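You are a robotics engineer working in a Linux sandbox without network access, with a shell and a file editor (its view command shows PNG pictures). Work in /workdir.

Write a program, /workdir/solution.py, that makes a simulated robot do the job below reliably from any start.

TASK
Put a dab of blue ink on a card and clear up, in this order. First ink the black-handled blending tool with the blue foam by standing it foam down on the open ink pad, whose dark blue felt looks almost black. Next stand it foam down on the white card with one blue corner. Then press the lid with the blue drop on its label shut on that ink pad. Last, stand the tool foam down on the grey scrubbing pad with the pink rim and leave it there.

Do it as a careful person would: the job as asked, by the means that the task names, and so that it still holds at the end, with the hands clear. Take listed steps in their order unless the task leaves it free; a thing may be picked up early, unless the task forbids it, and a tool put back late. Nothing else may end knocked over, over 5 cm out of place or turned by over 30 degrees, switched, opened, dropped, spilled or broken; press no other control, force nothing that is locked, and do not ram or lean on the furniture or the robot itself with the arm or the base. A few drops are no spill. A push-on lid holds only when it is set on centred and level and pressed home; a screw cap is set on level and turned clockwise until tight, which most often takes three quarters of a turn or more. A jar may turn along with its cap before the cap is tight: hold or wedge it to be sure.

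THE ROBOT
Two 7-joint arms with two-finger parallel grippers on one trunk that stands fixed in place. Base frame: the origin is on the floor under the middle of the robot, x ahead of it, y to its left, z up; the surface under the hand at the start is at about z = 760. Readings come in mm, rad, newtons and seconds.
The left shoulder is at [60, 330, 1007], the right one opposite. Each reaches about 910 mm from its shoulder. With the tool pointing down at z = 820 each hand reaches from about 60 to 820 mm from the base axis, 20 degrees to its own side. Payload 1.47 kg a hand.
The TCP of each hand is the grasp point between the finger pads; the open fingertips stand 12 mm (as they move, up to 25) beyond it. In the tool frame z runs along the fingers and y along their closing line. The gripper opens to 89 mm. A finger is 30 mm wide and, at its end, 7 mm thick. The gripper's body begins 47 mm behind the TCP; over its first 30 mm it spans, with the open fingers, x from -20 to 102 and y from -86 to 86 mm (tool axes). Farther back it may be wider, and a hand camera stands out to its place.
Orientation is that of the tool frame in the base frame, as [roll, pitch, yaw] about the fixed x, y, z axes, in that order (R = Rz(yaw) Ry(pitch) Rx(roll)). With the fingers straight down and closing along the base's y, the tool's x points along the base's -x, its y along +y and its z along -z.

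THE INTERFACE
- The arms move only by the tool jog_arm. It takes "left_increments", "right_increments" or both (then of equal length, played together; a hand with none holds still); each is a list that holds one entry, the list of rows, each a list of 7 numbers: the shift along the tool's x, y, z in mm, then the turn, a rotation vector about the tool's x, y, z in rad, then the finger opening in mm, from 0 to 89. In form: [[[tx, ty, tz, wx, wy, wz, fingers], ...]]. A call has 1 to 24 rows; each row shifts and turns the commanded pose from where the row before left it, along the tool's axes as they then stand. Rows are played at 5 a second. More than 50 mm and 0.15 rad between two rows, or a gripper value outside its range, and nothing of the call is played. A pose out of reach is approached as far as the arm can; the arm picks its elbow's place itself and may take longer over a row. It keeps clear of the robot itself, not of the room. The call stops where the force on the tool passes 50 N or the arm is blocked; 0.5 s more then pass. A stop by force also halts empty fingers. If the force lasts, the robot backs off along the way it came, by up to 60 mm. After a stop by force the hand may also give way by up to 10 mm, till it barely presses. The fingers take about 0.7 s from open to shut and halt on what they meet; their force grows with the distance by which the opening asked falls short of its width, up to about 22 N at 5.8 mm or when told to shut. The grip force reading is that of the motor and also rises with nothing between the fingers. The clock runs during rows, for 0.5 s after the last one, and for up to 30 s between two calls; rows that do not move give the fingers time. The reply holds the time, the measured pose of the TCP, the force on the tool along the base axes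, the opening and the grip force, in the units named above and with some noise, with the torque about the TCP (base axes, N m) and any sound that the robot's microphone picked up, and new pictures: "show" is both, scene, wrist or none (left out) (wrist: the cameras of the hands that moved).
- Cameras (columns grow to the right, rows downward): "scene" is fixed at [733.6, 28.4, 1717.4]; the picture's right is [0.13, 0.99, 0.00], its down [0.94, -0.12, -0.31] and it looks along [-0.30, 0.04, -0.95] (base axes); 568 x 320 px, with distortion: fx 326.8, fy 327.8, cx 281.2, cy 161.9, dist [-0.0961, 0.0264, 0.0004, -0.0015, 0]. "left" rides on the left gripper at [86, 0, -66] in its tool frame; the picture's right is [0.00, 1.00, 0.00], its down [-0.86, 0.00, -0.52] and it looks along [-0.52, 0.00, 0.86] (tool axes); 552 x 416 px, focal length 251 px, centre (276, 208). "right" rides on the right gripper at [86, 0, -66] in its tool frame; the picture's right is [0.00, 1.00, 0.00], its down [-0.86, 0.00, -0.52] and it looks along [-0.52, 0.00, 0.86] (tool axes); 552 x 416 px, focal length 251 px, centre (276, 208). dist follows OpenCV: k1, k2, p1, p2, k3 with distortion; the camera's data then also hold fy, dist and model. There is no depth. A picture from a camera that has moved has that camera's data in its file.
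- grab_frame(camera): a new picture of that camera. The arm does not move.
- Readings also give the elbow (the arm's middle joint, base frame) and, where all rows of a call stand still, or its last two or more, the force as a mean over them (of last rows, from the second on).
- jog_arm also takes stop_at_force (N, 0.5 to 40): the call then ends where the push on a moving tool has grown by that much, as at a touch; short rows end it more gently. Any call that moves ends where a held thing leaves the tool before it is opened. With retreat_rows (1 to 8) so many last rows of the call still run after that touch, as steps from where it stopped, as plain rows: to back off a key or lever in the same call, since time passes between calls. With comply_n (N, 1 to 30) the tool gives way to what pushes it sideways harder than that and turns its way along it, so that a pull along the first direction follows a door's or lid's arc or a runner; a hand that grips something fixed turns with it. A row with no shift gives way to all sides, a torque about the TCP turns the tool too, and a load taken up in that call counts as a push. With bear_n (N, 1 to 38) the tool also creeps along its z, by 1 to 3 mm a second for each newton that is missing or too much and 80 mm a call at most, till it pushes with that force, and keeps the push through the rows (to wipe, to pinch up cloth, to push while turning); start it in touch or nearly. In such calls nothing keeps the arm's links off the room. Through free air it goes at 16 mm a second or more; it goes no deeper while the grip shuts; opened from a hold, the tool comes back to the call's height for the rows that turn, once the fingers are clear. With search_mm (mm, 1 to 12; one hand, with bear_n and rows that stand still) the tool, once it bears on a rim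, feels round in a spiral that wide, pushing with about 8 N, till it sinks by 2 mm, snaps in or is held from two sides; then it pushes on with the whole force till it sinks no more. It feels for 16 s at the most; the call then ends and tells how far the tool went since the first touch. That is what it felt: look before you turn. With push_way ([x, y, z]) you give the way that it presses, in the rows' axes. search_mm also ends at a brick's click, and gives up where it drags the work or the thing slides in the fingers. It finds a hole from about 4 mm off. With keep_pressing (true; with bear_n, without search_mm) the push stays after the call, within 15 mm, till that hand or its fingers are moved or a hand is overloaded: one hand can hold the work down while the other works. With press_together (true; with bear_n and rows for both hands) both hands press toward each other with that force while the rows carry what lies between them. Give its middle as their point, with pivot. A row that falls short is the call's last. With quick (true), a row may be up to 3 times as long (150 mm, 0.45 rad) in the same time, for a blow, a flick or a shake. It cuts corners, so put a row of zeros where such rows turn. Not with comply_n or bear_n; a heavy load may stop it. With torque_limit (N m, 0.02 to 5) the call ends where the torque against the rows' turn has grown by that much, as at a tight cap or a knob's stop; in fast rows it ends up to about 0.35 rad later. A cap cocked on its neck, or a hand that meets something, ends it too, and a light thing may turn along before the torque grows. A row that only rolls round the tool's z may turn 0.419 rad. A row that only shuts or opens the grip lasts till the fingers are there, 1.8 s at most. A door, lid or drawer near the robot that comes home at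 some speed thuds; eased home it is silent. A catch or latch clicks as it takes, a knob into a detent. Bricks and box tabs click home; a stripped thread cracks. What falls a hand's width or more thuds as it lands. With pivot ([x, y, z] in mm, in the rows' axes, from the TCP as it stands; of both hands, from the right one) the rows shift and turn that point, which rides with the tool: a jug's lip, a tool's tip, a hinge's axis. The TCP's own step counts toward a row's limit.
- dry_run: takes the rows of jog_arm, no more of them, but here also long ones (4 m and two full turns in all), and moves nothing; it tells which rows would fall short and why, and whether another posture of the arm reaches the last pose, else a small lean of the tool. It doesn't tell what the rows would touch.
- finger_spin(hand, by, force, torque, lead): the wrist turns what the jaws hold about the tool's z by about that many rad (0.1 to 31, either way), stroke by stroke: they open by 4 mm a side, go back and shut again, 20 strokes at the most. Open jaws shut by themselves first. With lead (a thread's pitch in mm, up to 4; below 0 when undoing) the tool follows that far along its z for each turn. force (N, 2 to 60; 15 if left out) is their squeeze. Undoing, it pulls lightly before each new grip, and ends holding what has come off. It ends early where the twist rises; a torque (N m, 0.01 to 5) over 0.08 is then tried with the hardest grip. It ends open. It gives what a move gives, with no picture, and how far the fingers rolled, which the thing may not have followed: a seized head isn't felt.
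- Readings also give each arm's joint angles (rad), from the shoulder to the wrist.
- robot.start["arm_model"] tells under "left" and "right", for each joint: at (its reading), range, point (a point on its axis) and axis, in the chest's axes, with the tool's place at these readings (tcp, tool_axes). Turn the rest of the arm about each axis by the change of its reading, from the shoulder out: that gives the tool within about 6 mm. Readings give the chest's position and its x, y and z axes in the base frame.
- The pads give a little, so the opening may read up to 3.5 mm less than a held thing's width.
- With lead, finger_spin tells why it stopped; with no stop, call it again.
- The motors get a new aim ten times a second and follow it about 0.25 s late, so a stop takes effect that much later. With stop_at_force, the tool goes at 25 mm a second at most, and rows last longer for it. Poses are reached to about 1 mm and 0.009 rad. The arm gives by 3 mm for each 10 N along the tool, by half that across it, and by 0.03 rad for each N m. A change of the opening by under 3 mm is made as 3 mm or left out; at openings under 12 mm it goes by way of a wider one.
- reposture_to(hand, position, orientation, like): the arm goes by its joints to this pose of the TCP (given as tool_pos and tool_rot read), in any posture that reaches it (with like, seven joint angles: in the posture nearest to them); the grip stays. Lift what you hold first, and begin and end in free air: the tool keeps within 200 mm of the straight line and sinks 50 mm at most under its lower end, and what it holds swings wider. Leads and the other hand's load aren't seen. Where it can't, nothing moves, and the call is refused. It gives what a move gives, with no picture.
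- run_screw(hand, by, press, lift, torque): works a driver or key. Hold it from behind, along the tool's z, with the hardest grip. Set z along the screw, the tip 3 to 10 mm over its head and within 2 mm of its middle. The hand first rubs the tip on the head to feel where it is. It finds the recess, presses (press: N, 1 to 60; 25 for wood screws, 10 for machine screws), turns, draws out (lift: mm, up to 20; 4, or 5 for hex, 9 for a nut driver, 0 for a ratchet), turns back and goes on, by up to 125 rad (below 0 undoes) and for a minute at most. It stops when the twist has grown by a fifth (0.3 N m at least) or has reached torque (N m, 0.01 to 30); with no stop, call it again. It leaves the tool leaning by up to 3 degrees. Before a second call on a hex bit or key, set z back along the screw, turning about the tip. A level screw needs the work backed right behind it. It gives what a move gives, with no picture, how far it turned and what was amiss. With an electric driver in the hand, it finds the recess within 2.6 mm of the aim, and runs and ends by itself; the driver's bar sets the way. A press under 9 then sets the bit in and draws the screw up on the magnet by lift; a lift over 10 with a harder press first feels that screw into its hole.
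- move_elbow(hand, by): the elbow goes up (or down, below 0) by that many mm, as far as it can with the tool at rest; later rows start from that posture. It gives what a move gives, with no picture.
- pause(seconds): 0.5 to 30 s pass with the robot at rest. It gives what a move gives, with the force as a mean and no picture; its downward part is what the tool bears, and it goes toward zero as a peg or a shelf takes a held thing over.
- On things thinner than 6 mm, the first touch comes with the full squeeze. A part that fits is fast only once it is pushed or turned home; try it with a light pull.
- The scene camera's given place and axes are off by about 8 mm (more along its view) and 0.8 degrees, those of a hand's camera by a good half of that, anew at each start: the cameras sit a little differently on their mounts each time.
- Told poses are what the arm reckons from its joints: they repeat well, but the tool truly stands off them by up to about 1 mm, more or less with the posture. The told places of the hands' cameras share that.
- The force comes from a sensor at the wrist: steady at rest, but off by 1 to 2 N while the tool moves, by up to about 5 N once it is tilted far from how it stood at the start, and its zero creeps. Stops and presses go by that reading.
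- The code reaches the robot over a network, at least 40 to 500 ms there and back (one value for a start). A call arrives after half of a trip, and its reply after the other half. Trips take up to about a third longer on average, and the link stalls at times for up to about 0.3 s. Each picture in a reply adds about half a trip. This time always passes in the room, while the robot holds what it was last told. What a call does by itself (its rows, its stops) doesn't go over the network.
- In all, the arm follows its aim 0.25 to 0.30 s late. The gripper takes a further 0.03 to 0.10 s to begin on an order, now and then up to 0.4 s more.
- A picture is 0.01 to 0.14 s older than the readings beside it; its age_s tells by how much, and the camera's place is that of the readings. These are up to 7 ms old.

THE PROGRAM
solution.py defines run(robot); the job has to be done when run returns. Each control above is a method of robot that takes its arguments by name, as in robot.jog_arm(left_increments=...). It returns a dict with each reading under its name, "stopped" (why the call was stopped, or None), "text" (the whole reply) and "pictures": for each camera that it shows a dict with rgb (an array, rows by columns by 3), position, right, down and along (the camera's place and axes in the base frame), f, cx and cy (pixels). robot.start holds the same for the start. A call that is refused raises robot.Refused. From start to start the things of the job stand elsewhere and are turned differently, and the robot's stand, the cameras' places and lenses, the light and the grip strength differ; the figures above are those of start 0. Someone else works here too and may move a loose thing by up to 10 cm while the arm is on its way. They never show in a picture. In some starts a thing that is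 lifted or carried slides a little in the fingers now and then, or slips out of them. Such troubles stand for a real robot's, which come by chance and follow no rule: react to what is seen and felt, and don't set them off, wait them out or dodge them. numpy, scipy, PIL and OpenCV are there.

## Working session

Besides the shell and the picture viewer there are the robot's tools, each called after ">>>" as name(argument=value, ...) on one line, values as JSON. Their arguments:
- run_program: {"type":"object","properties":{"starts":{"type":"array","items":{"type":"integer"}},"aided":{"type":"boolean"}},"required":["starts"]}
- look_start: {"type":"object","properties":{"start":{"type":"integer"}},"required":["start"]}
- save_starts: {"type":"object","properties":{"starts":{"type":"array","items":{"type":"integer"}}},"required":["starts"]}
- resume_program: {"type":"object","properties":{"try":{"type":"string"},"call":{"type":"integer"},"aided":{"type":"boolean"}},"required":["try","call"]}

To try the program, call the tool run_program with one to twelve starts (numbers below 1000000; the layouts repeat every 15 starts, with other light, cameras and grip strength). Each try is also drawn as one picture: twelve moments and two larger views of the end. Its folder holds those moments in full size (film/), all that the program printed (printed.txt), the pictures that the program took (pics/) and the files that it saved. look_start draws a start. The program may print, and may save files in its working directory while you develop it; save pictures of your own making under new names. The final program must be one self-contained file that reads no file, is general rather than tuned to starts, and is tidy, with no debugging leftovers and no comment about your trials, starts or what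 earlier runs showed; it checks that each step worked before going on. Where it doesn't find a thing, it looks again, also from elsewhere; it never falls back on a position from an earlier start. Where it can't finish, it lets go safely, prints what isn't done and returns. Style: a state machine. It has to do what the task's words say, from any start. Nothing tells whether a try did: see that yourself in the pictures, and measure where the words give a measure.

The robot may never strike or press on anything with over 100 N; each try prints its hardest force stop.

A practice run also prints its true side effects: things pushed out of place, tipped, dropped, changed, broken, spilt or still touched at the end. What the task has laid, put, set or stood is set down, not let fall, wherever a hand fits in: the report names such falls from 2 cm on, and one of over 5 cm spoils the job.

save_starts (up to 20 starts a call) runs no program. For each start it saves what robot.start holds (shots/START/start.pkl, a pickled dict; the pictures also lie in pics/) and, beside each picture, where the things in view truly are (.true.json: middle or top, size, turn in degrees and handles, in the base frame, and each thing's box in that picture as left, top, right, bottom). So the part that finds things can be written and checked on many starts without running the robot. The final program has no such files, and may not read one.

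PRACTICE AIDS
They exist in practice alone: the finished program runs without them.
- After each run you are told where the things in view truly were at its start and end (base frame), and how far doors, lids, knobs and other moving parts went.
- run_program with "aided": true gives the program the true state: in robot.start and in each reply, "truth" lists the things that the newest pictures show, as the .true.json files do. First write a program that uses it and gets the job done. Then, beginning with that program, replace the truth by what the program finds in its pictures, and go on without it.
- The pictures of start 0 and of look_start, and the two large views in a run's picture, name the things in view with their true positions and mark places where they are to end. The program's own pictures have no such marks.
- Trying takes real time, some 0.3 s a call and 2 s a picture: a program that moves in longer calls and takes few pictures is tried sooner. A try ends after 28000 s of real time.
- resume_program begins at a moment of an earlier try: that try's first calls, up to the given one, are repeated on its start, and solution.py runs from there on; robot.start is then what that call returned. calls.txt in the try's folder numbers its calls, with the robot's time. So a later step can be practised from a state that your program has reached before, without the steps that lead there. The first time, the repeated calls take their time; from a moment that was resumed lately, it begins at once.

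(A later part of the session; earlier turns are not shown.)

```bash
cd /workdir && cat src/a_head.py src/b_things.py src/d_arm.py
```

```text
"""Dab blue ink on a card and clear up.

The blending tool is stood on the open ink pad, then on the card; the lid is
pressed shut on the pad; the tool is left standing on the scrubbing pad.
Everything is found with the hand cameras, and looked at again just before it
is touched. Units are mm, rad and N; places are in the base frame.
"""
import contextlib
import functools
import itertools

import cv2
import numpy as np
from scipy.ndimage import gaussian_filter1d
from scipy.optimize import least_squares, minimize
from scipy.spatial.transform import Rotation

UP = np.array([0.0, 0.0, 1.0])
rad = np.radians
norm = np.linalg.norm


class Trouble(Exception):
    """A step did not go as planned."""


class Unseen(Trouble):
    """A thing was looked for all over the desk, in vain."""


# ------------------------------------------------------------------ geometry

def turn(vector):
    return Rotation.from_rotvec(vector).as_matrix()


def wrap(angle):
    return (angle + np.pi) % (2 * np.pi) - np.pi


def heading(yaw):
    return np.array([np.cos(yaw), np.sin(yaw), 0.0])


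def bearing(vector):
    return np.arctan2(vector[1], vector[0])


def swing_to(axis):
    """The rotation vector that takes the vertical to this axis."""
    cross = np.array([-axis[1], axis[0], 0.0])
    return cross * np.arctan2(norm(cross), axis[2]) / max(norm(cross), 1e-9)


class Pose:
    """A place p and axes R. Calling it maps its own points to the outer frame."""

    def __init__(self, p, R=np.eye(3)):
        self.p, self.R = np.array(p, float), R

    def __call__(self, points):
        return np.asarray(points, float) @ self.R.T + self.p

    def __mul__(self, other):
        return Pose(self(other.p), self.R @ other.R)

    def inverse(self):
        return Pose(-self.p @ self.R, self.R.T)

    def shifted(self, by):
        return Pose(self.p + by, self.R)

    def nudged(self, by, pivot):
        """Shifted by by[:3] and turned by by[3:] about its own point pivot."""
        R = turn(by[3:]) @ self.R
        return Pose(self(pivot) + by[:3] - R @ pivot, R)

    @property
    def yaw(self):
        return bearing(self.R[:, 0])

    @property
    def tilt(self):
        return norm(swing_to(self.R[:, 2]))


def level(p, yaw=0.0):
    return Pose(p, turn(yaw * UP))


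def outline(length, width, corner, z, x=0.0, y=0.0):
    """The points of a rectangle with rounded corners."""
    points = []
    for quarter, (sx, sy) in enumerate(((1, 1), (-1, 1), (-1, -1), (1, -1))):
        middle = [x + sx * (length / 2 - corner), y + sy * (width / 2 - corner), z]
        points += [middle + corner * heading(rad(90 * quarter + a)) for a in (0, 22.5, 45, 67.5, 90)]
    return np.array(points)


def slab(length, width, corner, low, high):
    return np.vstack([outline(length, width, corner, z) for z in (low, high)])


def lathe(*profile):
    """A convex body of revolution, from (height, radius) pairs."""
    return np.vstack([outline(2 * r, 2 * r, r, z) for z, r in profile])


# -------------------------------------------------------------------- things

class Thing:
    """What a thing looks like: convex parts (colour, points), from below upward.

    Its frame lies in the middle of its foot, with x along its length. A first
    part of a "not" colour is a margin around it. least is how well each colour
    has to agree with a picture. It is searched for as a patch of the key
    colour, key_size wide and key_height above the foot.
    """

    def __init__(self, name, size, parts, least, key, key_size, key_height):
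        self.name, self.size, self.parts, self.least = name, np.array(size, float), parts, least
        self.key, self.key_size, self.key_height = key, key_size, key_height
        self.height = size[2]
        self.middle = np.array([0, 0, self.height / 2])
        self.body = [points for colour, points in parts if not colour.startswith('not')]


PAD = Thing('open ink pad', (96, 69, 16), [
    ('not black', slab(110, 83, 10, 0, 5)),
    ('black', slab(96, 69, 6, 0, 5)),
    ('black', slab(78, 51, 3, 5, 16))], (0.4, 0.65), 'black', 60, 8)
LID = Thing('lid', (96, 69, 14), [
    ('black', np.vstack([slab(96, 69, 6, 0, 5), outline(91, 64, 6, 14)])),
    ('not black', outline(80, 53, 2, 14)),
    ('blue', np.vstack([outline(22, 26, 11, 14, 23, -6), [[23, 19, 14]]]))], (0.0, 0.5, 0.3), 'blue', 22, 14)
CARD = Thing('card', (140, 108, 1), [
    ('not pale', outline(156, 124, 8, 1)),
    ('pale', outline(140, 108, 0, 1))], (0.4, 0.8), 'pale', 100, 1)
SCRUBBER = Thing('scrubbing pad', (135, 95, 14), [
    ('pink', slab(135, 95, 9, 0, 13)),
    ('pale', outline(126, 86, 6, 14))], (0.3, 0.4), 'pale', 80, 14)
TOOL = Thing('blending tool', (33, 33, 78), [
    ('pale', lathe((0, 15), (5.2, 15.4))),
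    ('black', lathe((5.2, 14.8), (8, 14.8))),
    ('tan', lathe((8, 15), (25.2, 15))),
    ('black', lathe((25.2, 9), (30.5, 5.2))),
    ('black', lathe((30.5, 5.2), (39, 4.2))),
    ('black', lathe((39, 4.2), (49, 5.5))),
    ('black', lathe((49, 5.5), (59, 7.7), (67, 8.4), (73.5, 7.3), (77.5, 3.5)))], (-1, 0.1, 0.4), 'tan', 22, 24)

LABEL = np.array([80.0, 53.0])         # on the lid
FLANGE = np.array([96.0, 69.0])        # the ink pad's foot
FLANGE_HEIGHT = 4
FELT = np.array([76.0, 49.0])
SEAT_HEIGHT = 6.4                      # of the lid's foot when it sits on the pad, not yet pressed
SLEEVE_CORNER = np.array([40.0, 26.5, 4.0])      # inside the lid, where it fits round the pad's rim
LID_OPENING = 82
LID_SQUEEZE = 56                       # a full grip, yet fingers that lose the lid do not sweep shut over the pad
SKIRT_GRIP = 67.3                      # at a smaller opening the fingers hold the lid by its upper step
DRUM = np.array([0.0, 0.0, 17.0])      # the middle of the tool's wooden part
BULB = np.array([0.0, 0.0, 68.0])      # where the tool's handle is thickest
UPRIGHT = rad(15)                      # the most that a standing tool may seem to lean
LYING_TILT = rad(99)                   # it lies on its drum's edge and that bulb
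LYING_HEIGHT = 16                      # of the middle of its drum




# ---------------------------------------------------------------------- arms

REACH = 642                  # from the shoulder to the middle of the wrist, nearly stretched
WRIST_LENGTH = 247           # from the TCP back to the wrist's last bend
WRIST_OFFSET = 76            # of that bend from the hand's axis
ROLL_LIMIT = rad(158)
OPEN = 89
BUMP_FORCE = 15              # N; more than the force sensor can be off


def attitude(yaw, lean):
    """The hand's axes with the camera on the side of yaw and the fingers leaning that way."""
    return turn(yaw * UP) @ turn([0, -lean, 0]) @ np.diag([1.0, -1.0, -1.0])


def swing_and_twist(R):
    """The hand's axes as a swing away from straight down, followed by a twist about the vertical."""
    swing = swing_to(-R[:, 2])
    twist = bearing(turn(-swing) @ R[:, 0])
    return turn(-twist * UP) @ swing, twist


def angle_between(one, other):
    return np.arccos(np.clip((np.trace(one.R.T @ other.R) - 1) / 2, -1, 1))


def hand_at(point, R, own_point):
    """The pose with axes R that has its own_point at point."""
    return Pose(point - R @ own_point, R)


def finger_corner(opening):
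    """The lowest point of the fingers of a leaning hand."""
    return np.array([-15.5, 0.0, fingertip(opening)])


@functools.lru_cache
def hand_points(opening):
    """Points that fill the fingers, and points that fill the rest of the hand."""
    def block(*limits):
        half = np.array(list(itertools.product(
            *(np.linspace(low, high, int((high - low) / 12) + 2) for low, high in limits))))
        return np.vstack([half, half * [1, -1, 1]])
    gap = opening / 2
    return block((-15.5, 15.5), (gap, gap + 8), (-20, fingertip(opening))), np.vstack([
        block((-20, 20), (gap, gap + 30), (-47, -20)), block((-20, 20), (0, gap + 42), (-80, -47)),
        block((20, 102), (0, 45), (-90, -47)), block((-48, 48), (0, 55), (-170, -80))])


class Arm:
    """One arm with its gripper and camera, and what it holds."""

    def __init__(self, robot, name):
        self.robot, self.name, self.reply = robot, name, robot.start
        self.side = 1 if name == 'left' else -1
        self.shoulder = np.array(robot.start['chest position']) + [60, 330 * self.side, 0]
        self.lens = self.pose.inverse() * told_pose(robot.start['pictures'][name])
        self.mount, self.hue = np.zeros(6), None
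        self.grip = OPEN
        self.load = self.held = None      # the thing in the fingers, and its pose in the hand's frame
        self.parked = self.heard_snap = False

    def reading(self, name):
        return self.reply[f'{self.name}_{name}']

    @property
    def pose(self):
        return Pose(self.reading('tool_pos'), Rotation.from_euler('xyz', self.reading('tool_rot')).as_matrix())

    def direction(self, point):
        return bearing(point - self.shoulder)

    def roll(self, pose):
        """About how far the last joint is turned in this pose."""
        return wrap(swing_and_twist(pose.R)[1] - self.direction(pose([0, 0, -WRIST_LENGTH])))

    def strain(self, pose):
        """0 for an easy pose, more toward the arm's limits, infinite beyond them."""
        wrist = pose.inverse()(self.shoulder) + [0, 0, WRIST_LENGTH]
        stretch = np.hypot(wrist[2], norm(wrist[:2]) - WRIST_OFFSET)
        roll = abs(self.roll(pose))
        if stretch > REACH or roll > ROLL_LIMIT:
            return np.inf
        return max(0, stretch - REACH + 50) / 25 + (roll / ROLL_LIMIT) ** 2

    def aimed_at(self, spot, distance, yaw, lean):
        """The pose in which the camera looks at the spot."""
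        return hand_at(spot, attitude(yaw, lean), self.lens([0, 0, distance]))

    def way(self, start, goal, pivot):
        """Poses from start to goal, with the hand's point pivot going straight."""
        (swing, twist), (last_swing, last_twist) = swing_and_twist(start.R), swing_and_twist(goal.R)
        roll = self.roll(start)
        if norm(start.p - self.pose.p) < 5:      # near half a turn, only the joint tells which way round
            joint = self.side * self.reading('joint angles')[6]
            roll = joint + wrap(roll - joint)
        turned = wrap(last_twist - self.roll(goal) - twist + roll) + self.roll(goal) - roll
        count = 1 + int(max(norm(goal.p - start.p) / 40, (abs(turned) + norm(last_swing - swing)) / 0.13))
        poses = []
        for t in np.linspace(0, 1, count + 1):
            R = turn((twist + t * turned) * UP) @ turn(swing + t * (last_swing - swing)) @ attitude(0, 0)
            poses.append(hand_at(start(pivot) + t * (goal(pivot) - start(pivot)), R, pivot))
        return poses

    def is_cramped(self):
        """Is this a posture from which reaching out may wind a joint to its stop?"""
        joints = np.array(self.reading('joint angles'))
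        return joints[1] < 0.05 or np.abs(joints[[0, 2, 4]]).max() > 2.1

    def unwind(self, goal):
        """Go to the goal by the joints, ending with the elbow up and the wrist unwound."""
        self.parked = False
        angles = Rotation.from_matrix(goal.R).as_euler('xyz').tolist()
        roomy = [-self.side * float(self.direction(goal.p)), 0.4, 0, 1.6, 0, 1.2, 0]
        self.reply = self.robot.reposture_to(hand=self.name, position=goal.p.tolist(), orientation=angles, like=roomy)
        if self.reply['stopped']:
            raise Trouble(f'the {self.name} arm was stopped: {self.reply["stopped"]}')

    def points(self):
        """Points that fill the hand and its load."""
        load = [self.held(points) for points in self.load.body] if self.load else []
        return np.vstack([*hand_points(round(self.reading('opening'))), *load])

    def play(self, poses, step=48, **options):
        """Go through the poses by rows of at most step mm. Tells why that was stopped, if so."""
        rows = []
        for before, pose in zip([self.pose] + poses, poses):
            change = before.inverse() * pose
            spin = Rotation.from_matrix(change.R).as_rotvec()
            count = 1 + int(max(norm(change.p) / step, norm(spin) / 0.145))
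            rows += [np.r_[turn(-spin * k / count) @ change.p / count, spin / count, self.grip].tolist()
                     for k in range(count)]
        self.parked = False
        for first in range(0, len(rows), 24):
            self.reply = self.robot.jog_arm(**{f'{self.name}_increments': [rows[first:first + 24]]}, **options)
            self.heard_snap |= 'snap' in self.reply['text']
            if self.reply['stopped']:
                break
        return self.reply['stopped']

    def move(self, *poses, within=6.0):
        """Move through free air and come to rest at the last pose."""
        goal = poses[-1]
        for _ in range(4):
            stopped = self.play([*poses, goal, goal])
            if not stopped and norm(self.reading('force')) > BUMP_FORCE:
                stopped = 'it met something'
                self.play([self.pose.shifted(20 * UP)])
            if self.load and (stopped or not self.holds()):
                self.play([self.pose] * 4)
                self.check_load()
            if stopped:
                raise Trouble(f'the {self.name} arm was stopped: {stopped}')
            if np.abs(self.pose.p - goal.p).max() < within:
                return
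            poses = [goal]
        if norm(self.pose.p - goal.p) > 6:
            raise Trouble(f'the {self.name} arm fell short of its aim')

    def rise(self, by):
        self.move(self.pose.shifted(by * UP))

    def lower(self, z, force, creep):
        """Lower the TCP to z, the last creep mm slowly. Tells whether it met that force first."""
        start = self.pose
        heights = np.r_[np.arange(start.p[2], z + creep, -4.5), np.arange(min(z + creep, start.p[2]), z, -1.2), z, z]
        touched = self.play([start.shifted((h - start.p[2]) * UP) for h in heights[1:]], stop_at_force=force)
        self.check_load()
        return bool(touched)

    def press(self, z, force):
        """Push down on something that the TCP meets at z, till it snaps or bears that force, and ease off.

        The arm bends under the load, so each step also gives way sideways. Tells whether the push was made.
        """
        idle, steps = np.array(self.reading('force')), []
        self.heard_snap = pushed = False
        while not pushed and len(steps) < 22 and self.pose.p[2] > z - 8:
            load = self.reading('force') - idle
            if load[2] > 8 and self.pose.p[2] > z + 5:
                break
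            pushed = self.heard_snap or load[2] > force
            steps.append(np.r_[0.3 * load[:2], -2.5])
            if self.play([self.pose.shifted(steps[-1])] * 3):
                return False
        self.play([self.pose.shifted(-back) for back in np.cumsum(steps[::-1], 0)])
        return pushed

    def set_grip(self, opening):
        self.grip = opening
        self.play([self.pose] * 2)

    def take(self, thing, pose, squeeze, most):
        """Drive the fingers toward the opening squeeze, on a thing that lies at pose and is at most this wide."""
        self.set_grip(squeeze)
        if not squeeze + 6 < self.reading('opening') < most:
            raise Trouble(f'the fingers missed the {thing.name}')
        self.load, self.held = thing, self.pose.inverse() * pose

    def holds(self):
        return self.load is not None and self.reading('opening') > self.grip + 5

    def check_load(self):
        if self.load and not self.holds():
            raise Trouble(f'the {self.load.name} slipped out of the fingers')

    def let_go(self):
        self.load = None
        self.set_grip(min(OPEN, max(self.grip, self.reading('opening') + 24)))

    def look(self):
        picture = self.robot.grab_frame(camera=self.name)['pictures'][self.name]
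        view = View(picture, self.lens, self.reading('opening'), self.mount, self.hue)
        self.hue = view.hue
        return view
```

```bash
cd /workdir && cat src/e_job.py
```

```text
# ------------------------------------------------------------------- the job

TOLD_DESK = 760.0
DESK_DOUBT = 2.5             # the cameras cannot tell a smaller difference from that height
CARRY_HEIGHT = 33            # over the desk: a load is carried just over the flat things
TRAVEL_HEIGHT = 112          # an empty hand passes over a tool that stands on a pad
LOOK_HEIGHT = 100            # and stays this high to look
PARK_HEIGHT = 235
TOUCH = 3.5                  # N
DAB_FORCE = 9                # light pushes take up the ink and leave the dab
DABS = 5
SNAP_FORCE = 38              # the lid is shut at this push at the latest
TRIES = 14                   # for each step
STEPS_OF_JOB = {PAD: 'stand the tool on the ink pad', CARD: 'stand the tool on the card',
                LID: 'press the lid shut on the ink pad', SCRUBBER: 'leave the tool on the scrubbing pad'}

# Views that tell a camera's mounting apart from the desk's height: shift of
# the spot looked at (ahead, inward), distance, and yaw and lean in degrees.
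SURVEY = [(0, 80, 380, 0, 31), (-60, -90, 380, 0, 31), (-60, 60, 230, -85, 5),
          (-60, 0, 220, 0, 0), (30, -60, 230, 85, 5), (40, 0, 220, 0, 50)]
LOOKOUTS = [(600, -150), (650, 150), (480, -330), (480, 330), (450, 0), (760, 0), (720, -300), (760, 300)]
DESK_GRID = np.dstack(np.meshgrid(np.arange(400, 800, 4.0), np.arange(-300, 300, 4.0), TOLD_DESK))


class Job:
    """The state machine. Each state is a method that returns the next state."""

    def __init__(self, robot):
        self.robot = robot
        self.arms = [Arm(robot, 'right'), Arm(robot, 'left')]
        self.arm = self.arms[0]           # the one at work; the other one is parked
        self.desk = TOLD_DESK
        self.poses = {}                   # where each thing was seen last
        self.todo = list(STEPS_OF_JOB)
        self.bare = np.zeros(DESK_GRID.shape[:2], bool)
        self.blocked = []                 # where the fingers met something on their way down
        self.tries = self.misses = 0
        self.surveyed = self.tool_in_doubt = False
        self.taken_at = None              # the hand's pose where it took its load
        self.errand = None                # where the tool in the hand is to go: thing, spot, upright or not
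        self.placed_on = None             # the thing on which the tool was set down last
        self.lid_pressed = self.lid_snapped = self.lid_laid_aside = False

    def run(self):
        state = self.next_step
        while state:
            try:
                state = state()
            except (Trouble, self.robot.Refused) as trouble:
                print(f'{state.__name__}: {trouble}')
                self.misses += 1
                self.tool_in_doubt = True
                state = {self.recover: self.next_step, self.finish: None}.get(state, self.recover)
        for step in self.todo:
            print('Not done:', STEPS_OF_JOB[step])
        if not self.todo:
            print('All done.')

    # ---- states

    def next_step(self):
        self.tries += 1
        if not self.todo or self.tries > TRIES:
            return self.finish
        if not self.surveyed:
            return self.survey
        return self.inspect_lid if self.todo[0] is LID else self.inspect_tool

    def survey(self):
        """Calibrate the hand cameras and the desk's height, and find in the same pictures what they show."""
        surveys = {arm: self.survey_views(arm) for arm in reversed(self.arms)}
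        fits = {arm: calibrate(*surveys[arm]) for arm in self.arms}
        measured = np.mean([height for height, _ in fits.values()])
        if abs(measured - TOLD_DESK) > DESK_DOUBT:
            self.desk = measured
        for arm, (views, _) in surveys.items():
            arm.mount = fits[arm][1](self.desk)
            for view in views:
                view.remount(arm.mount)
                self.bare |= bare_desk(view, DESK_GRID)
            for thing in (TOOL, PAD, CARD, LID, SCRUBBER):
                sights = [(search(view, thing, self.desk, self.poses.get(thing)), view) for view in views]
                sights = [(norm(pose.p - view.eye.p), pose) for pose, view in sights if pose]
                if sights:
                    self.poses[thing] = min(sights, key=lambda sight: sight[0])[1]
        self.surveyed, self.tries = True, 0
        return self.next_step

    def inspect_tool(self):
        """See how the tool stands or lies, and with that whether the step is done."""
        view = self.find_tool()
        target = self.todo[0]
        if self.placed_on is target and self.stands_on(target):
            self.follow(view, target)
            if self.stands_on(target):
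                self.step_done()
                if not self.todo or self.todo[0] is LID:
                    return self.next_step
        self.find(self.todo[0])
        return self.take_tool

    def take_tool(self):
        arm, grasp, opening, self.errand = self.plan_tool()
        self.use(arm)
        planned = self.poses[TOOL]
        self.travel(grasp.shifted(50 * UP), opening)
        matcher = Matcher(TOOL, [arm.look()], planned.p)
        seen = matcher.refine(planned, SLIDE[:2] if planned.tilt < UPRIGHT else SLIDE)
        if not matcher.accepts(seen, 0.4) or norm(seen.p - planned.p) > 12:
            raise Trouble('the tool is not where it was')
        self.poses[TOOL], self.placed_on = seen, None
        self.grasp(TOOL, seen * planned.inverse() * grasp, 0, 36)
        return self.place_tool

    def place_tool(self):
        """Carry the tool to its place, look at both once more, and set it down."""
        arm = self.arm
        target, spot, upright = self.errand
        for attempt in range(6):
            if target:
                spot = self.spot_on(target)
            _, goal = self.plan_rest(arm, arm.pose, arm.held, spot, upright, 3 if attempt else 0.7)
            if goal is None:
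                raise Trouble('the place for the tool is out of reach')
            hover = goal.shifted(max(14, self.desk + CARRY_HEIGHT - spot[2]) * UP)
            error = (arm.pose * arm.held).p - (hover * arm.held).p
            if attempt and norm(error[:2]) < 6 and angle_between(arm.pose, hover) < 0.1:
                break
            self.travel(hover)
            view = self.look(target)
            if target and not self.follow(view, target):
                raise Trouble(f'the {target.name} is not where it was')
        else:
            raise Trouble('the tool did not come to rest over its place')
        arm.move(hover, within=1.2)
        if not arm.lower(goal.p[2] - 9, TOUCH, 15):
            raise Trouble('the tool met nothing to rest on')
        if arm.pose.p[2] > goal.p[2] + 9:
            raise Trouble('the tool met something on its way down')
        if target in (PAD, CARD):
            self.dab()
        self.placed_on = target
        self.release()
        return self.next_step

    def inspect_lid(self):
        """See where the lid is, and with that what is left to do about it."""
        if self.tool_in_doubt:
            self.find_tool()
        if not self.is_seated(self.find_lid()):
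            self.lid_pressed = self.lid_snapped = False
            return self.take_lid
        if not self.lid_pressed:
            return self.press_lid
        self.step_done()
        return self.next_step

    def take_lid(self):
        plan = self.plan_lid()
        if plan is None:
            return self.make_room
        arm, grasp = plan
        self.use(arm)
        planned = self.poses[LID]
        self.travel(grasp.shifted(45 * UP), LID_OPENING)
        self.grasp(LID, self.lid_still_there(arm.look()) * planned.inverse() * grasp, LID_SQUEEZE, 74)
        self.lid_laid_aside = False
        return self.seat_lid

    def make_room(self):
        """The tool stands in the way of the lid's work: see to it that it is moved."""
        self.find(CARD)
        self.find_tool()
        return self.take_tool

    def seat_lid(self):
        """Hook one lowered corner of the lid over the pad's rim, draw it tight, and level the lid.

        The light pad slides into that corner, which takes up the error of measuring.
        """
        arm = self.arm
        seat = min(self.seats(self.measure_pad()), key=lambda seat: angle_between(seat, arm.pose * arm.held))

        def hooked(corner, outward, up, tilt):
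            lid = turn(swing_to(corner * [0.07, 0.105, 0] * tilt + UP))
            pivot = corner * SLEEVE_CORNER
            return seat * hand_at(pivot + corner * [outward, outward, up], lid, pivot) * arm.held.inverse()

        def drawback(corner):      # the pad is best drawn away from the card
            clearance = norm(seat(-10 * corner) - self.poses[CARD].p)
            return self.cost(arm, hooked(corner, 0, 0, 1), OPEN, (TOOL,)) - clearance / 50

        corner = min((np.array([x, y, 1]) for x in (-1, 1) for y in (-1, 1)), key=drawback)
        high = CARRY_HEIGHT - SEAT_HEIGHT
        arm.move(hooked(corner, 1.7, high, 1))
        self.check_lid_grip()
        self.look(PAD)
        arm.move(hooked(corner, 1.7, high, 1), hooked(corner, 1.7, 13, 1), within=0.6)
        self.check_lid_grip()
        low = hooked(corner, 1.7, 1.4, 1).p[2]
        if arm.lower(low, TOUCH, 8) and arm.pose.p[2] > low + 2.5:
            raise Trouble('the lid met the rim of the ink pad')
        stages = [(0, 1.4, 1), (-1.5, 1.4, 1), (-3, 1.4, 1), (-3, 1.4, 1),
                  (-3.4, 1.4, 0.7), (-3.8, 1.4, 0.4), (-4.2, 1.4, 0), (-4.2, 0.7, 0), (-4.2, 0, 0), (-4.2, 0, 0)]
        arm.play([hooked(corner, *stage) for stage in stages], stop_at_force=2 * TOUCH)
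        self.release()
        return self.next_step

    def press_lid(self):
        """Press on the middle of the lid with the shut fingers till it snaps."""
        planned = self.poses[LID]
        arm, press = self.plan_press()
        self.use(arm)
        self.travel(press.shifted(35 * UP), OPEN)
        press = press.shifted((self.lid_still_there(arm.look()).p - planned.p) * [1, 1, 0])
        arm.grip = 0
        arm.move(press.shifted(20 * UP))
        arm.move(press.shifted(3 * UP), within=1.5)
        pushed = arm.press(press.p[2], SNAP_FORCE)
        self.lid_pressed, self.lid_snapped = pushed or arm.heard_snap, arm.heard_snap
        if self.lid_snapped:
            print('The lid snapped home.')
        return self.next_step

    def recover(self):
        """Set down what the hand still holds: the tool where it was taken, the lid on a bare place."""
        arm = self.arm
        if arm.holds():
            rest = self.taken_at
            if arm.load is LID:
                rest = self.plan_rest(arm, arm.pose, arm.held, self.free_spot(arm.pose.p), True, 3)[1] or rest
                self.lid_laid_aside = True
            with contextlib.suppress(Trouble):
                self.travel(rest.shifted(20 * UP))
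        if arm.holds():
            with contextlib.suppress(Trouble):
                gap = arm.pose(arm.points())[:, 2].min() - self.desk
                arm.lower(arm.pose.p[2] - gap - 5, TOUCH, 40)
        self.release()
        return self.next_step

    def finish(self):
        self.park()
        return None

    def step_done(self):
        print('Done:', STEPS_OF_JOB[self.todo.pop(0)])
        self.tries = 0

    # ---- moving

    def use(self, arm):
        """Make this the arm at work, with the other one out of its way."""
        other = self.arms[arm is self.arms[0]]
        if not other.parked:
            self.arm = other
            self.park()
        self.arm = arm

    def park(self):
        self.swing_over(400, 600 * self.arm.side)
        self.arm.parked = True

    def swing_over(self, x, y):
        """Take the empty hand high up and over to this place, ending in a roomy posture."""
        arm = self.arm
        place = np.array([x, y, self.desk + PARK_HEIGHT])
        goal = Pose(place, attitude(arm.direction(place), 0))
        if arm.pose.p[2] < place[2] - 20:
            arm.play([arm.pose.shifted((place[2] - arm.pose.p[2]) * UP)])
        try:
            arm.unwind(goal)
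        except self.robot.Refused:
            self.cross(goal, OPEN)

    def travel(self, goal, opening=OPEN):
        if not self.arm.load and self.arm.is_cramped():
            self.swing_over(630, 230 * self.arm.side)
        self.cross(goal, opening)

    def cross(self, goal, opening):
        """Go up as far as needed, over to the goal and down to it."""
        arm = self.arm
        points = arm.points()
        way = arm.way(arm.pose, goal, arm.held(arm.load.middle) if arm.load else np.zeros(3))
        for height in (CARRY_HEIGHT, TRAVEL_HEIGHT) if arm.load else (TRAVEL_HEIGHT,):
            raised = [pose.shifted(max(0, self.desk + height - pose(points)[:, 2].min()) * UP) for pose in way]
            if arm.load is not LID or not any(self.touches(pose(points), TOOL) for pose in raised):
                break
        if raised[0].p[2] > way[0].p[2] + 5:
            arm.move(raised[0])
        if not arm.load:
            arm.grip = opening
        arm.move(*raised[1:], raised[-1], goal)

    def grasp(self, thing, grasp, squeeze, most):
        """Come straight down to the grasp and shut the fingers."""
        arm = self.arm
        arm.move(Pose(np.r_[grasp.p[:2], arm.pose.p[2] - 10], grasp.R), within=0.9)
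        if arm.lower(grasp.p[2], TOUCH + 1, 5):
            if arm.pose.p[2] > grasp.p[2] + 7:
                self.blocked.append(grasp.p)
                raise Trouble(f'the fingers met something over the {thing.name}')
            arm.rise(2.5)
        self.taken_at = arm.pose
        arm.take(thing, self.poses[thing], squeeze, most)
        del self.poses[thing]

    def dab(self):
        """Let the tool settle flat on its foam, take it again and push it down a few times."""
        arm = self.arm
        arm.set_grip(arm.reading('opening') + 24)
        arm.set_grip(0)
        arm.check_load()
        lowest = arm.pose.p[2] - 4      # the handle may slide in the fingers
        for _ in range(DABS):
            if arm.pose.p[2] > lowest:
                arm.lower(arm.pose.p[2] - 16, DAB_FORCE, 16)

    def check_lid_grip(self):
        if self.arm.reading('opening') < SKIRT_GRIP:
            raise Trouble('the lid sits badly in the fingers')

    def release(self):
        """Open the fingers and draw the hand straight up."""
        arm = self.arm
        if arm.load:
            pose = arm.pose * arm.held
            self.poses[arm.load] = pose if arm.holds() else level(np.r_[pose.p[:2], self.desk], pose.yaw)
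        arm.let_go()
        arm.rise(max(0, self.desk + TRAVEL_HEIGHT - arm.pose(arm.points())[:, 2].min()))

    # ---- looking

    def survey_views(self, arm):
        """Overlapping views of this arm's side of the desk, and their middle."""
        self.use(arm)
        middle = np.array([620, 130 * arm.side, self.desk])
        views = []
        for ahead, inward, distance, yaw, lean in SURVEY:
            spot = middle + [ahead, -inward * arm.side, 0]
< truncated lines 344-372 >
.../ 30 + 3 * (arm is not self.arm)
                options.append((cost, arm, pose))
        cost, arm, pose = min(options, key=lambda option: option[0])
        if np.isfinite(cost):
            self.use(arm)
            self.travel(pose)
        return self.look(thing)

    def find(self, thing, distance=250):
        """Look for a thing where it was, then from higher up, then all over the desk."""
        last = self.poses.get(thing)
        lookouts = [(spot, 400) for spot in LOOKOUTS]
        if last:
            lookouts.sort(key=lambda lookout: norm(lookout[0] - last.p[:2]))
            lookouts = [(last.p, distance), (last.p - [30, 0, 0], 380)] + lookouts
        for spot, height in lookouts:
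            view = self.look_at(thing, spot, height)
            pose = search(view, thing, self.desk, last)
            if pose and height > distance:
                view = self.look_at(thing, pose.p, distance)
                pose = search(view, thing, self.desk, pose)
            if pose:
                self.poses[thing] = pose
                return view
        raise Unseen(f'the {thing.name} is nowhere to be seen')

    def follow(self, view, thing):
        """Bring a flat thing's pose up to date from a view. Tells whether the view shows it."""
        last = self.poses[thing]
        matcher = Matcher(thing, [view], last.p)
        pose = matcher.refine(last, SLIDE)
        shift = norm(pose.p - last.p)
        if shift > 25 or not matcher.accepts(pose, 0.3 if shift < 8 else 0.45):
            pose = search(view, thing, self.desk, last)
        if pose:
            self.poses[thing] = pose
        return pose is not None

    def find_tool(self):
        """Measure the tool in two views from above. Gives the last view, with the tool left out."""
        self.use(self.arm_for(TOOL))
        for _ in range(3):
            first = self.find(TOOL, 240)
            rough = self.poses[TOOL]
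            matcher = Matcher(TOOL, [first, self.look_at(TOOL, rough.p, 240, first)], rough.p)
            ray = (first.eye.p - rough.p) / (first.eye.p - rough.p)[2]
            pose = max((rough.shifted(z * ray) for z in range(-16, 21, 4)), key=matcher.score)
            pose = matcher.refine(pose, tool_ways(pose))
            if matcher.accepts(pose, 0.5):
                self.poses[TOOL], self.tool_in_doubt = pose, False
                first.hide(TOOL.body, pose)
                return first
            self.misses += 1
        raise Trouble('the tool could not be measured')

    def find_lid(self):
        self.use(self.arm_for(LID))
        for distance in (210, 240, 280):
            view = self.find(LID, distance)
            if self.trace_lid(view):
                return self.poses[LID]
            self.misses += 1
        raise Trouble('the lid could not be measured')

    def measure_pad(self):
        """The exact pose of the open pad, from a view that also shows the lid in the hand."""
        for _ in range(4):
            self.check_lid_grip()
            before = self.poses[PAD]
            plan = self.plan_seat(self.arm, self.arm.held)
            if plan is None:
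                raise Trouble('the ink pad is out of reach')
            self.travel(plan[1])
            self.check_lid_grip()
            view = self.look(PAD)
            if not self.follow(view, PAD):
                raise Trouble('the ink pad is not where it was')
            pad = trace(view, PAD, self.poses[PAD], FLAT_DOUBT)
            if pad and norm(pad.p - before.p) < 12 and abs(pad.p[2] - self.desk) < 4:
                return pad
        raise Trouble('the ink pad could not be measured')

    def trace_lid(self, view):
        """Bring the lid's pose up to date from a view. Tells whether it is still about where it was."""
        last = self.poses[LID]
        pose = trace(view, LID, last, FREE_DOUBT)
        if pose and pose.p[2] < self.desk + 2.5:
            pose = level(np.r_[pose.p[:2], self.desk], pose.yaw)
        if pose:
            self.poses[LID] = pose
        return pose is not None and norm((pose.p - last.p)[:2]) < 10

    def lid_still_there(self, view):
        if not self.trace_lid(view):
            raise Trouble('the lid is not where it was')
        return self.poses[LID]

    def is_seated(self, lid):
        """Does the lid sit level on the pad? Unless both its height and its place say so, look for the open pad."""
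        height, apart = lid.p[2] - self.desk, norm((lid.p - self.poses[PAD].p)[:2])
        slack = 2 if self.lid_snapped else 1       # a snap tells more than a picture can
        flat = lid.tilt < slack * rad(2.5) and height < SEAT_HEIGHT + slack * 2.8
        if not flat and apart < norm(FLANGE):      # it leans on the pad and hides a part of it
            return False
        signs = [height > 3, apart < 20]
        if not all(signs):
            try:
                self.find(PAD)
                return False
            except Unseen:
                if not any(signs):
                    raise
        self.poses[PAD] = level(np.r_[lid.p[:2], self.desk], lid.yaw)
        return flat

    def stands_on(self, target):
        tool = self.poses[TOOL]
        foot = self.poses[target].inverse()(tool.p)
        room = (FELT if target is PAD else target.size[:2]) / 2 - 12
        return tool.tilt < UPRIGHT and all(np.abs(foot[:2]) < room) and abs(foot[2] - target.height) < 7

    # ---- planning

    def arm_for(self, thing):
        """The arm that is nearer to a thing; for the tool, also to where it has to go."""
        places = [self.poses[t].p for t in (thing, self.todo[0] if thing is TOOL else PAD) if t in self.poses]
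        if not places:
            return self.arm
        return min(self.arms, key=lambda arm: max(norm(p - arm.shoulder) for p in places) - 90 * (arm is self.arm))

    def touches(self, points, thing):
        if thing not in self.poses:
            return False
        own = self.poses[thing].inverse()(points) - thing.middle
        if thing is TOOL:      # its handle is slim, and it is kept well clear of
            radius = np.where(own[:, 2] < -5, 24, 18)
            return bool(((norm(own[:, :2], axis=1) < radius) & (np.abs(own[:, 2]) < TOOL.height / 2 + 8)).any())
        return bool((np.abs(own) < thing.size / 2 + 2).all(1).any())

    def cost(self, arm, pose, opening, beside):
        """How awkward a pose is for the arm, and how near it brings the hand to the things beside."""
        strain = arm.strain(pose)
        if not np.isfinite(strain):
            return strain
        fingers, body = (pose(points) for points in hand_points(opening))
        if body[:, 2].min() < self.desk + 21 or any(self.touches(body, thing) for thing in beside):
            return np.inf
        if TOOL in beside and self.touches(fingers, TOOL):
            return np.inf
        return (strain + 4 * sum(self.touches(fingers, thing) for thing in beside)
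                + 5 * sum(norm(pose.p - place) < 10 for place in self.blocked))

    def spot_on(self, target):
        """Where the tool is to stand: in the middle, but on the card a little away from the lid's work."""
        pose = self.poses[target]
        if target is not CARD:
            return pose([0, 0, target.height])
        others = [self.poses[thing].p for thing in (PAD, LID) if thing in self.poses]
        spots = [pose([x, y, CARD.height]) for x in range(-12, 13, 4) for y in range(-12, 13, 4)]
        return min(spots, key=lambda s: norm(s - pose.p) + sum(3 * max(0, 160 - norm(s - p)) for p in others))

    def free_spot(self, near):
        """A roomy place on the bare desk that both arms reach well, not far from near."""
        points = DESK_GRID.reshape(-1, 3) + (self.desk - TOLD_DESK) * UP
        room = 4 * cv2.distanceTransform(np.uint8(self.bare), cv2.DIST_L2, 5).ravel()
        for thing, pose in self.poses.items():
            beyond = np.abs(pose.inverse()(points) - thing.middle) - thing.size / 2
            room = np.minimum(room, norm(np.maximum(beyond, 0), axis=1))
        remote = norm(points - [570, 0, self.desk], axis=1) + 0.5 * norm(points - near, axis=1)
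        return points[np.argmin(remote - 8 * np.minimum(room, 80))]

    def spots_aside(self):
        """Where the tool would leave room for the lid's work: on the card if possible."""
        tool, lid = self.poses[TOOL], self.poses[LID]
        spots = [self.poses[CARD]([x, y, CARD.height]) for x in (-48, 0, 48) for y in (-32, 32)]
        spots.sort(key=lambda spot: -norm(spot - lid.p))
        found = []
        for spot in spots[:3] + [self.free_spot(2 * tool.p - lid.p)]:
            self.poses[TOOL] = level(spot)
            if self.plan_lid():
                found.append(spot)
        self.poses[TOOL] = tool
        return found

    def tool_grasps(self):
        """The ways to take the tool as it stands or lies: (cost, pose of the hand, opening)."""
        tool = self.poses[TOOL]
        if tool.tilt < UPRIGHT:
            for yaw, lean in itertools.product(range(-120, 121, 15), (0, 12, 24, 36)):
                yield lean / 20, hand_at(tool(BULB), attitude(rad(yaw), rad(lean)), [0, 0, 3]), 64
            return
        foam_side = bearing(-tool.R[:, 2])
        for lean in (52, 46, 58):      # by the bulb, so aslant that the tool can be stood up
            corner = np.r_[tool(BULB)[:2], max(tool(BULB)[2] - 8, self.desk + 1.5)] + 1.5 * heading(foam_side)
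            yield abs(lean - 52) / 6, hand_at(corner, attitude(foam_side, rad(lean)), finger_corner(18)), 40
        for yaw, lean in itertools.product((foam_side, foam_side + np.pi), (0, 12, 24, 36)):      # by the drum
            yield 2 + lean / 20, hand_at(tool(DRUM), attitude(yaw, rad(lean)), [-lean / 8, 0, 16]), 52

    def plan_rest(self, arm, hand, held, spot, upright, turn_cost=0.7):
        """The cost and the hand's pose of the best way to set its load down, or None for the pose.

        The load is set upright, or else the tool is laid with its foam ahead.
        """
        load = hand * held
        if upright:
            rests = [Pose(spot, turn(rad(spin) * UP) @ turn(-swing_to(load.R[:, 2])) @ load.R)
                     for spin in range(0, 360, 8)]
        else:
            turns = [turn((rad(yaw) - bearing(-load.R[:, 2])) * UP) @ load.R for yaw in range(-45, 46, 15)]
            rests = [hand_at(spot + LYING_HEIGHT * UP, R, DRUM) for R in turns]
        opening, beside = (OPEN, (PAD, TOOL, SCRUBBER)) if arm.load is LID else (40, (PAD, LID, SCRUBBER))
        poses = [rest * held.inverse() for rest in rests]
        costs = [self.cost(arm, pose, opening, beside) + turn_cost * angle_between(pose, hand) for pose in poses]
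        return min(costs), poses[np.argmin(costs)] if np.isfinite(min(costs)) else None

    def plan_tool(self):
        """Choose arm, grasp, opening and errand: straight to the tool's place, or else by way of a free spot."""
        tool, target = self.poses[TOOL], self.todo[0]
        if target is LID:
            errands = [(None, spot, True) for spot in self.spots_aside()]
        else:
            errands = [(target, self.spot_on(target), True)]
        if errands:
            errands += [(None, self.free_spot(tool.p), upright) for upright in (True, False)]
        options = [(cost + self.cost(arm, pose, opening, (PAD, LID, SCRUBBER)) + (arm is not self.arm),
                    arm, pose, opening) for cost, pose, opening in self.tool_grasps() for arm in self.arms]
        options = sorted((option for option in options if np.isfinite(option[0])), key=lambda option: option[0])
        for errand in errands:
            least, plan = np.inf, None
            for cost, arm, pose, opening in options:
                if cost < least:
                    cost += self.plan_rest(arm, pose, pose.inverse() * tool, *errand[1:])[0]
                if cost < least:
                    least, plan = cost, (arm, pose, opening, errand)
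            if plan:
                return plan
        raise Trouble('there is no way to get the tool where it has to go')

    @staticmethod
    def seats(pad):
        """The lid's poses on the pad, either way round."""
        return [pad * level(SEAT_HEIGHT * UP, yaw) for yaw in (0, np.pi)]

    def plan_seat(self, arm, held):
        """The cost of the better way to seat the lid, and the pose from which to measure for it."""
        options = []
        for lid, back in itertools.product(self.seats(self.poses[PAD]), (70, 50)):
            seat = lid * held.inverse()
            ahead = heading(swing_and_twist(seat.R)[1])
            lookout = seat.shifted((CARRY_HEIGHT - SEAT_HEIGHT) * UP - back * ahead)
            cost = self.cost(arm, seat, OPEN, (TOOL,)) + self.cost(arm, lookout, 70, (TOOL,)) - back / 40
            if np.isfinite(cost) and not self.touches((lookout * held)(LID.body[0]), TOOL):
                options.append((cost, lookout))
        return min(options, key=lambda option: option[0], default=None)

    def lid_grasps(self, rolls):
        """The ways to take the lid across its width, with the hand rolled by these angles: (cost, arm, pose)."""
        leans, shifts = (15, 24, 33, 42, 50), (0, 15, 30, -15)
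        for yaw, lean, shift, roll in itertools.product((0, np.pi), leans, shifts, rad(rolls)):
            middle = Pose([-shift, 0, LID_OPENING / 2 * abs(roll)], turn([roll, 0, 0]))
            pose = self.poses[LID] * level([0, 0, 0], yaw) * middle * hand_at(
                np.zeros(3), attitude(0, rad(lean)), finger_corner(69))
            for arm in self.arms:
                cost = self.cost(arm, pose, LID_OPENING, (TOOL, PAD, SCRUBBER))
                if np.isfinite(cost):
                    yield cost + abs(lean - 20) / 12 + abs(shift) / 12 + 20 * abs(roll), arm, pose

    def plan_lid(self):
        """The arm and the grasp to seat the lid with, or else at least to move it to a better place; or None."""
        options = []
        for cost, arm, pose in self.lid_grasps([0]):
            seat = self.plan_seat(arm, pose.inverse() * self.poses[LID])
            if seat:
                options.append((cost + seat[0], arm, pose))
        if not options and not self.lid_laid_aside:
            options = list(self.lid_grasps([0, -7, 7]))
        return min(options, key=lambda option: option[0])[1:] if options else None

    def plan_press(self):
        top = self.poses[LID](LID.height * UP)
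        options = []
        for arm, yaw, lean in itertools.product(self.arms, range(-120, 121, 20), (0, 15, 30)):
            pose = hand_at(top, attitude(rad(yaw), rad(lean)), finger_corner(0) * [bool(lean), 1, 1])
            options.append((self.cost(arm, pose, OPEN, (TOOL,)) + lean / 10 + 2 * (arm is not self.arm), arm, pose))
        cost, arm, pose = min(options, key=lambda option: option[0])
        if not np.isfinite(cost):
            raise Trouble('there is no way to press the lid')
        return arm, pose


def run(robot):
    Job(robot).run()
```

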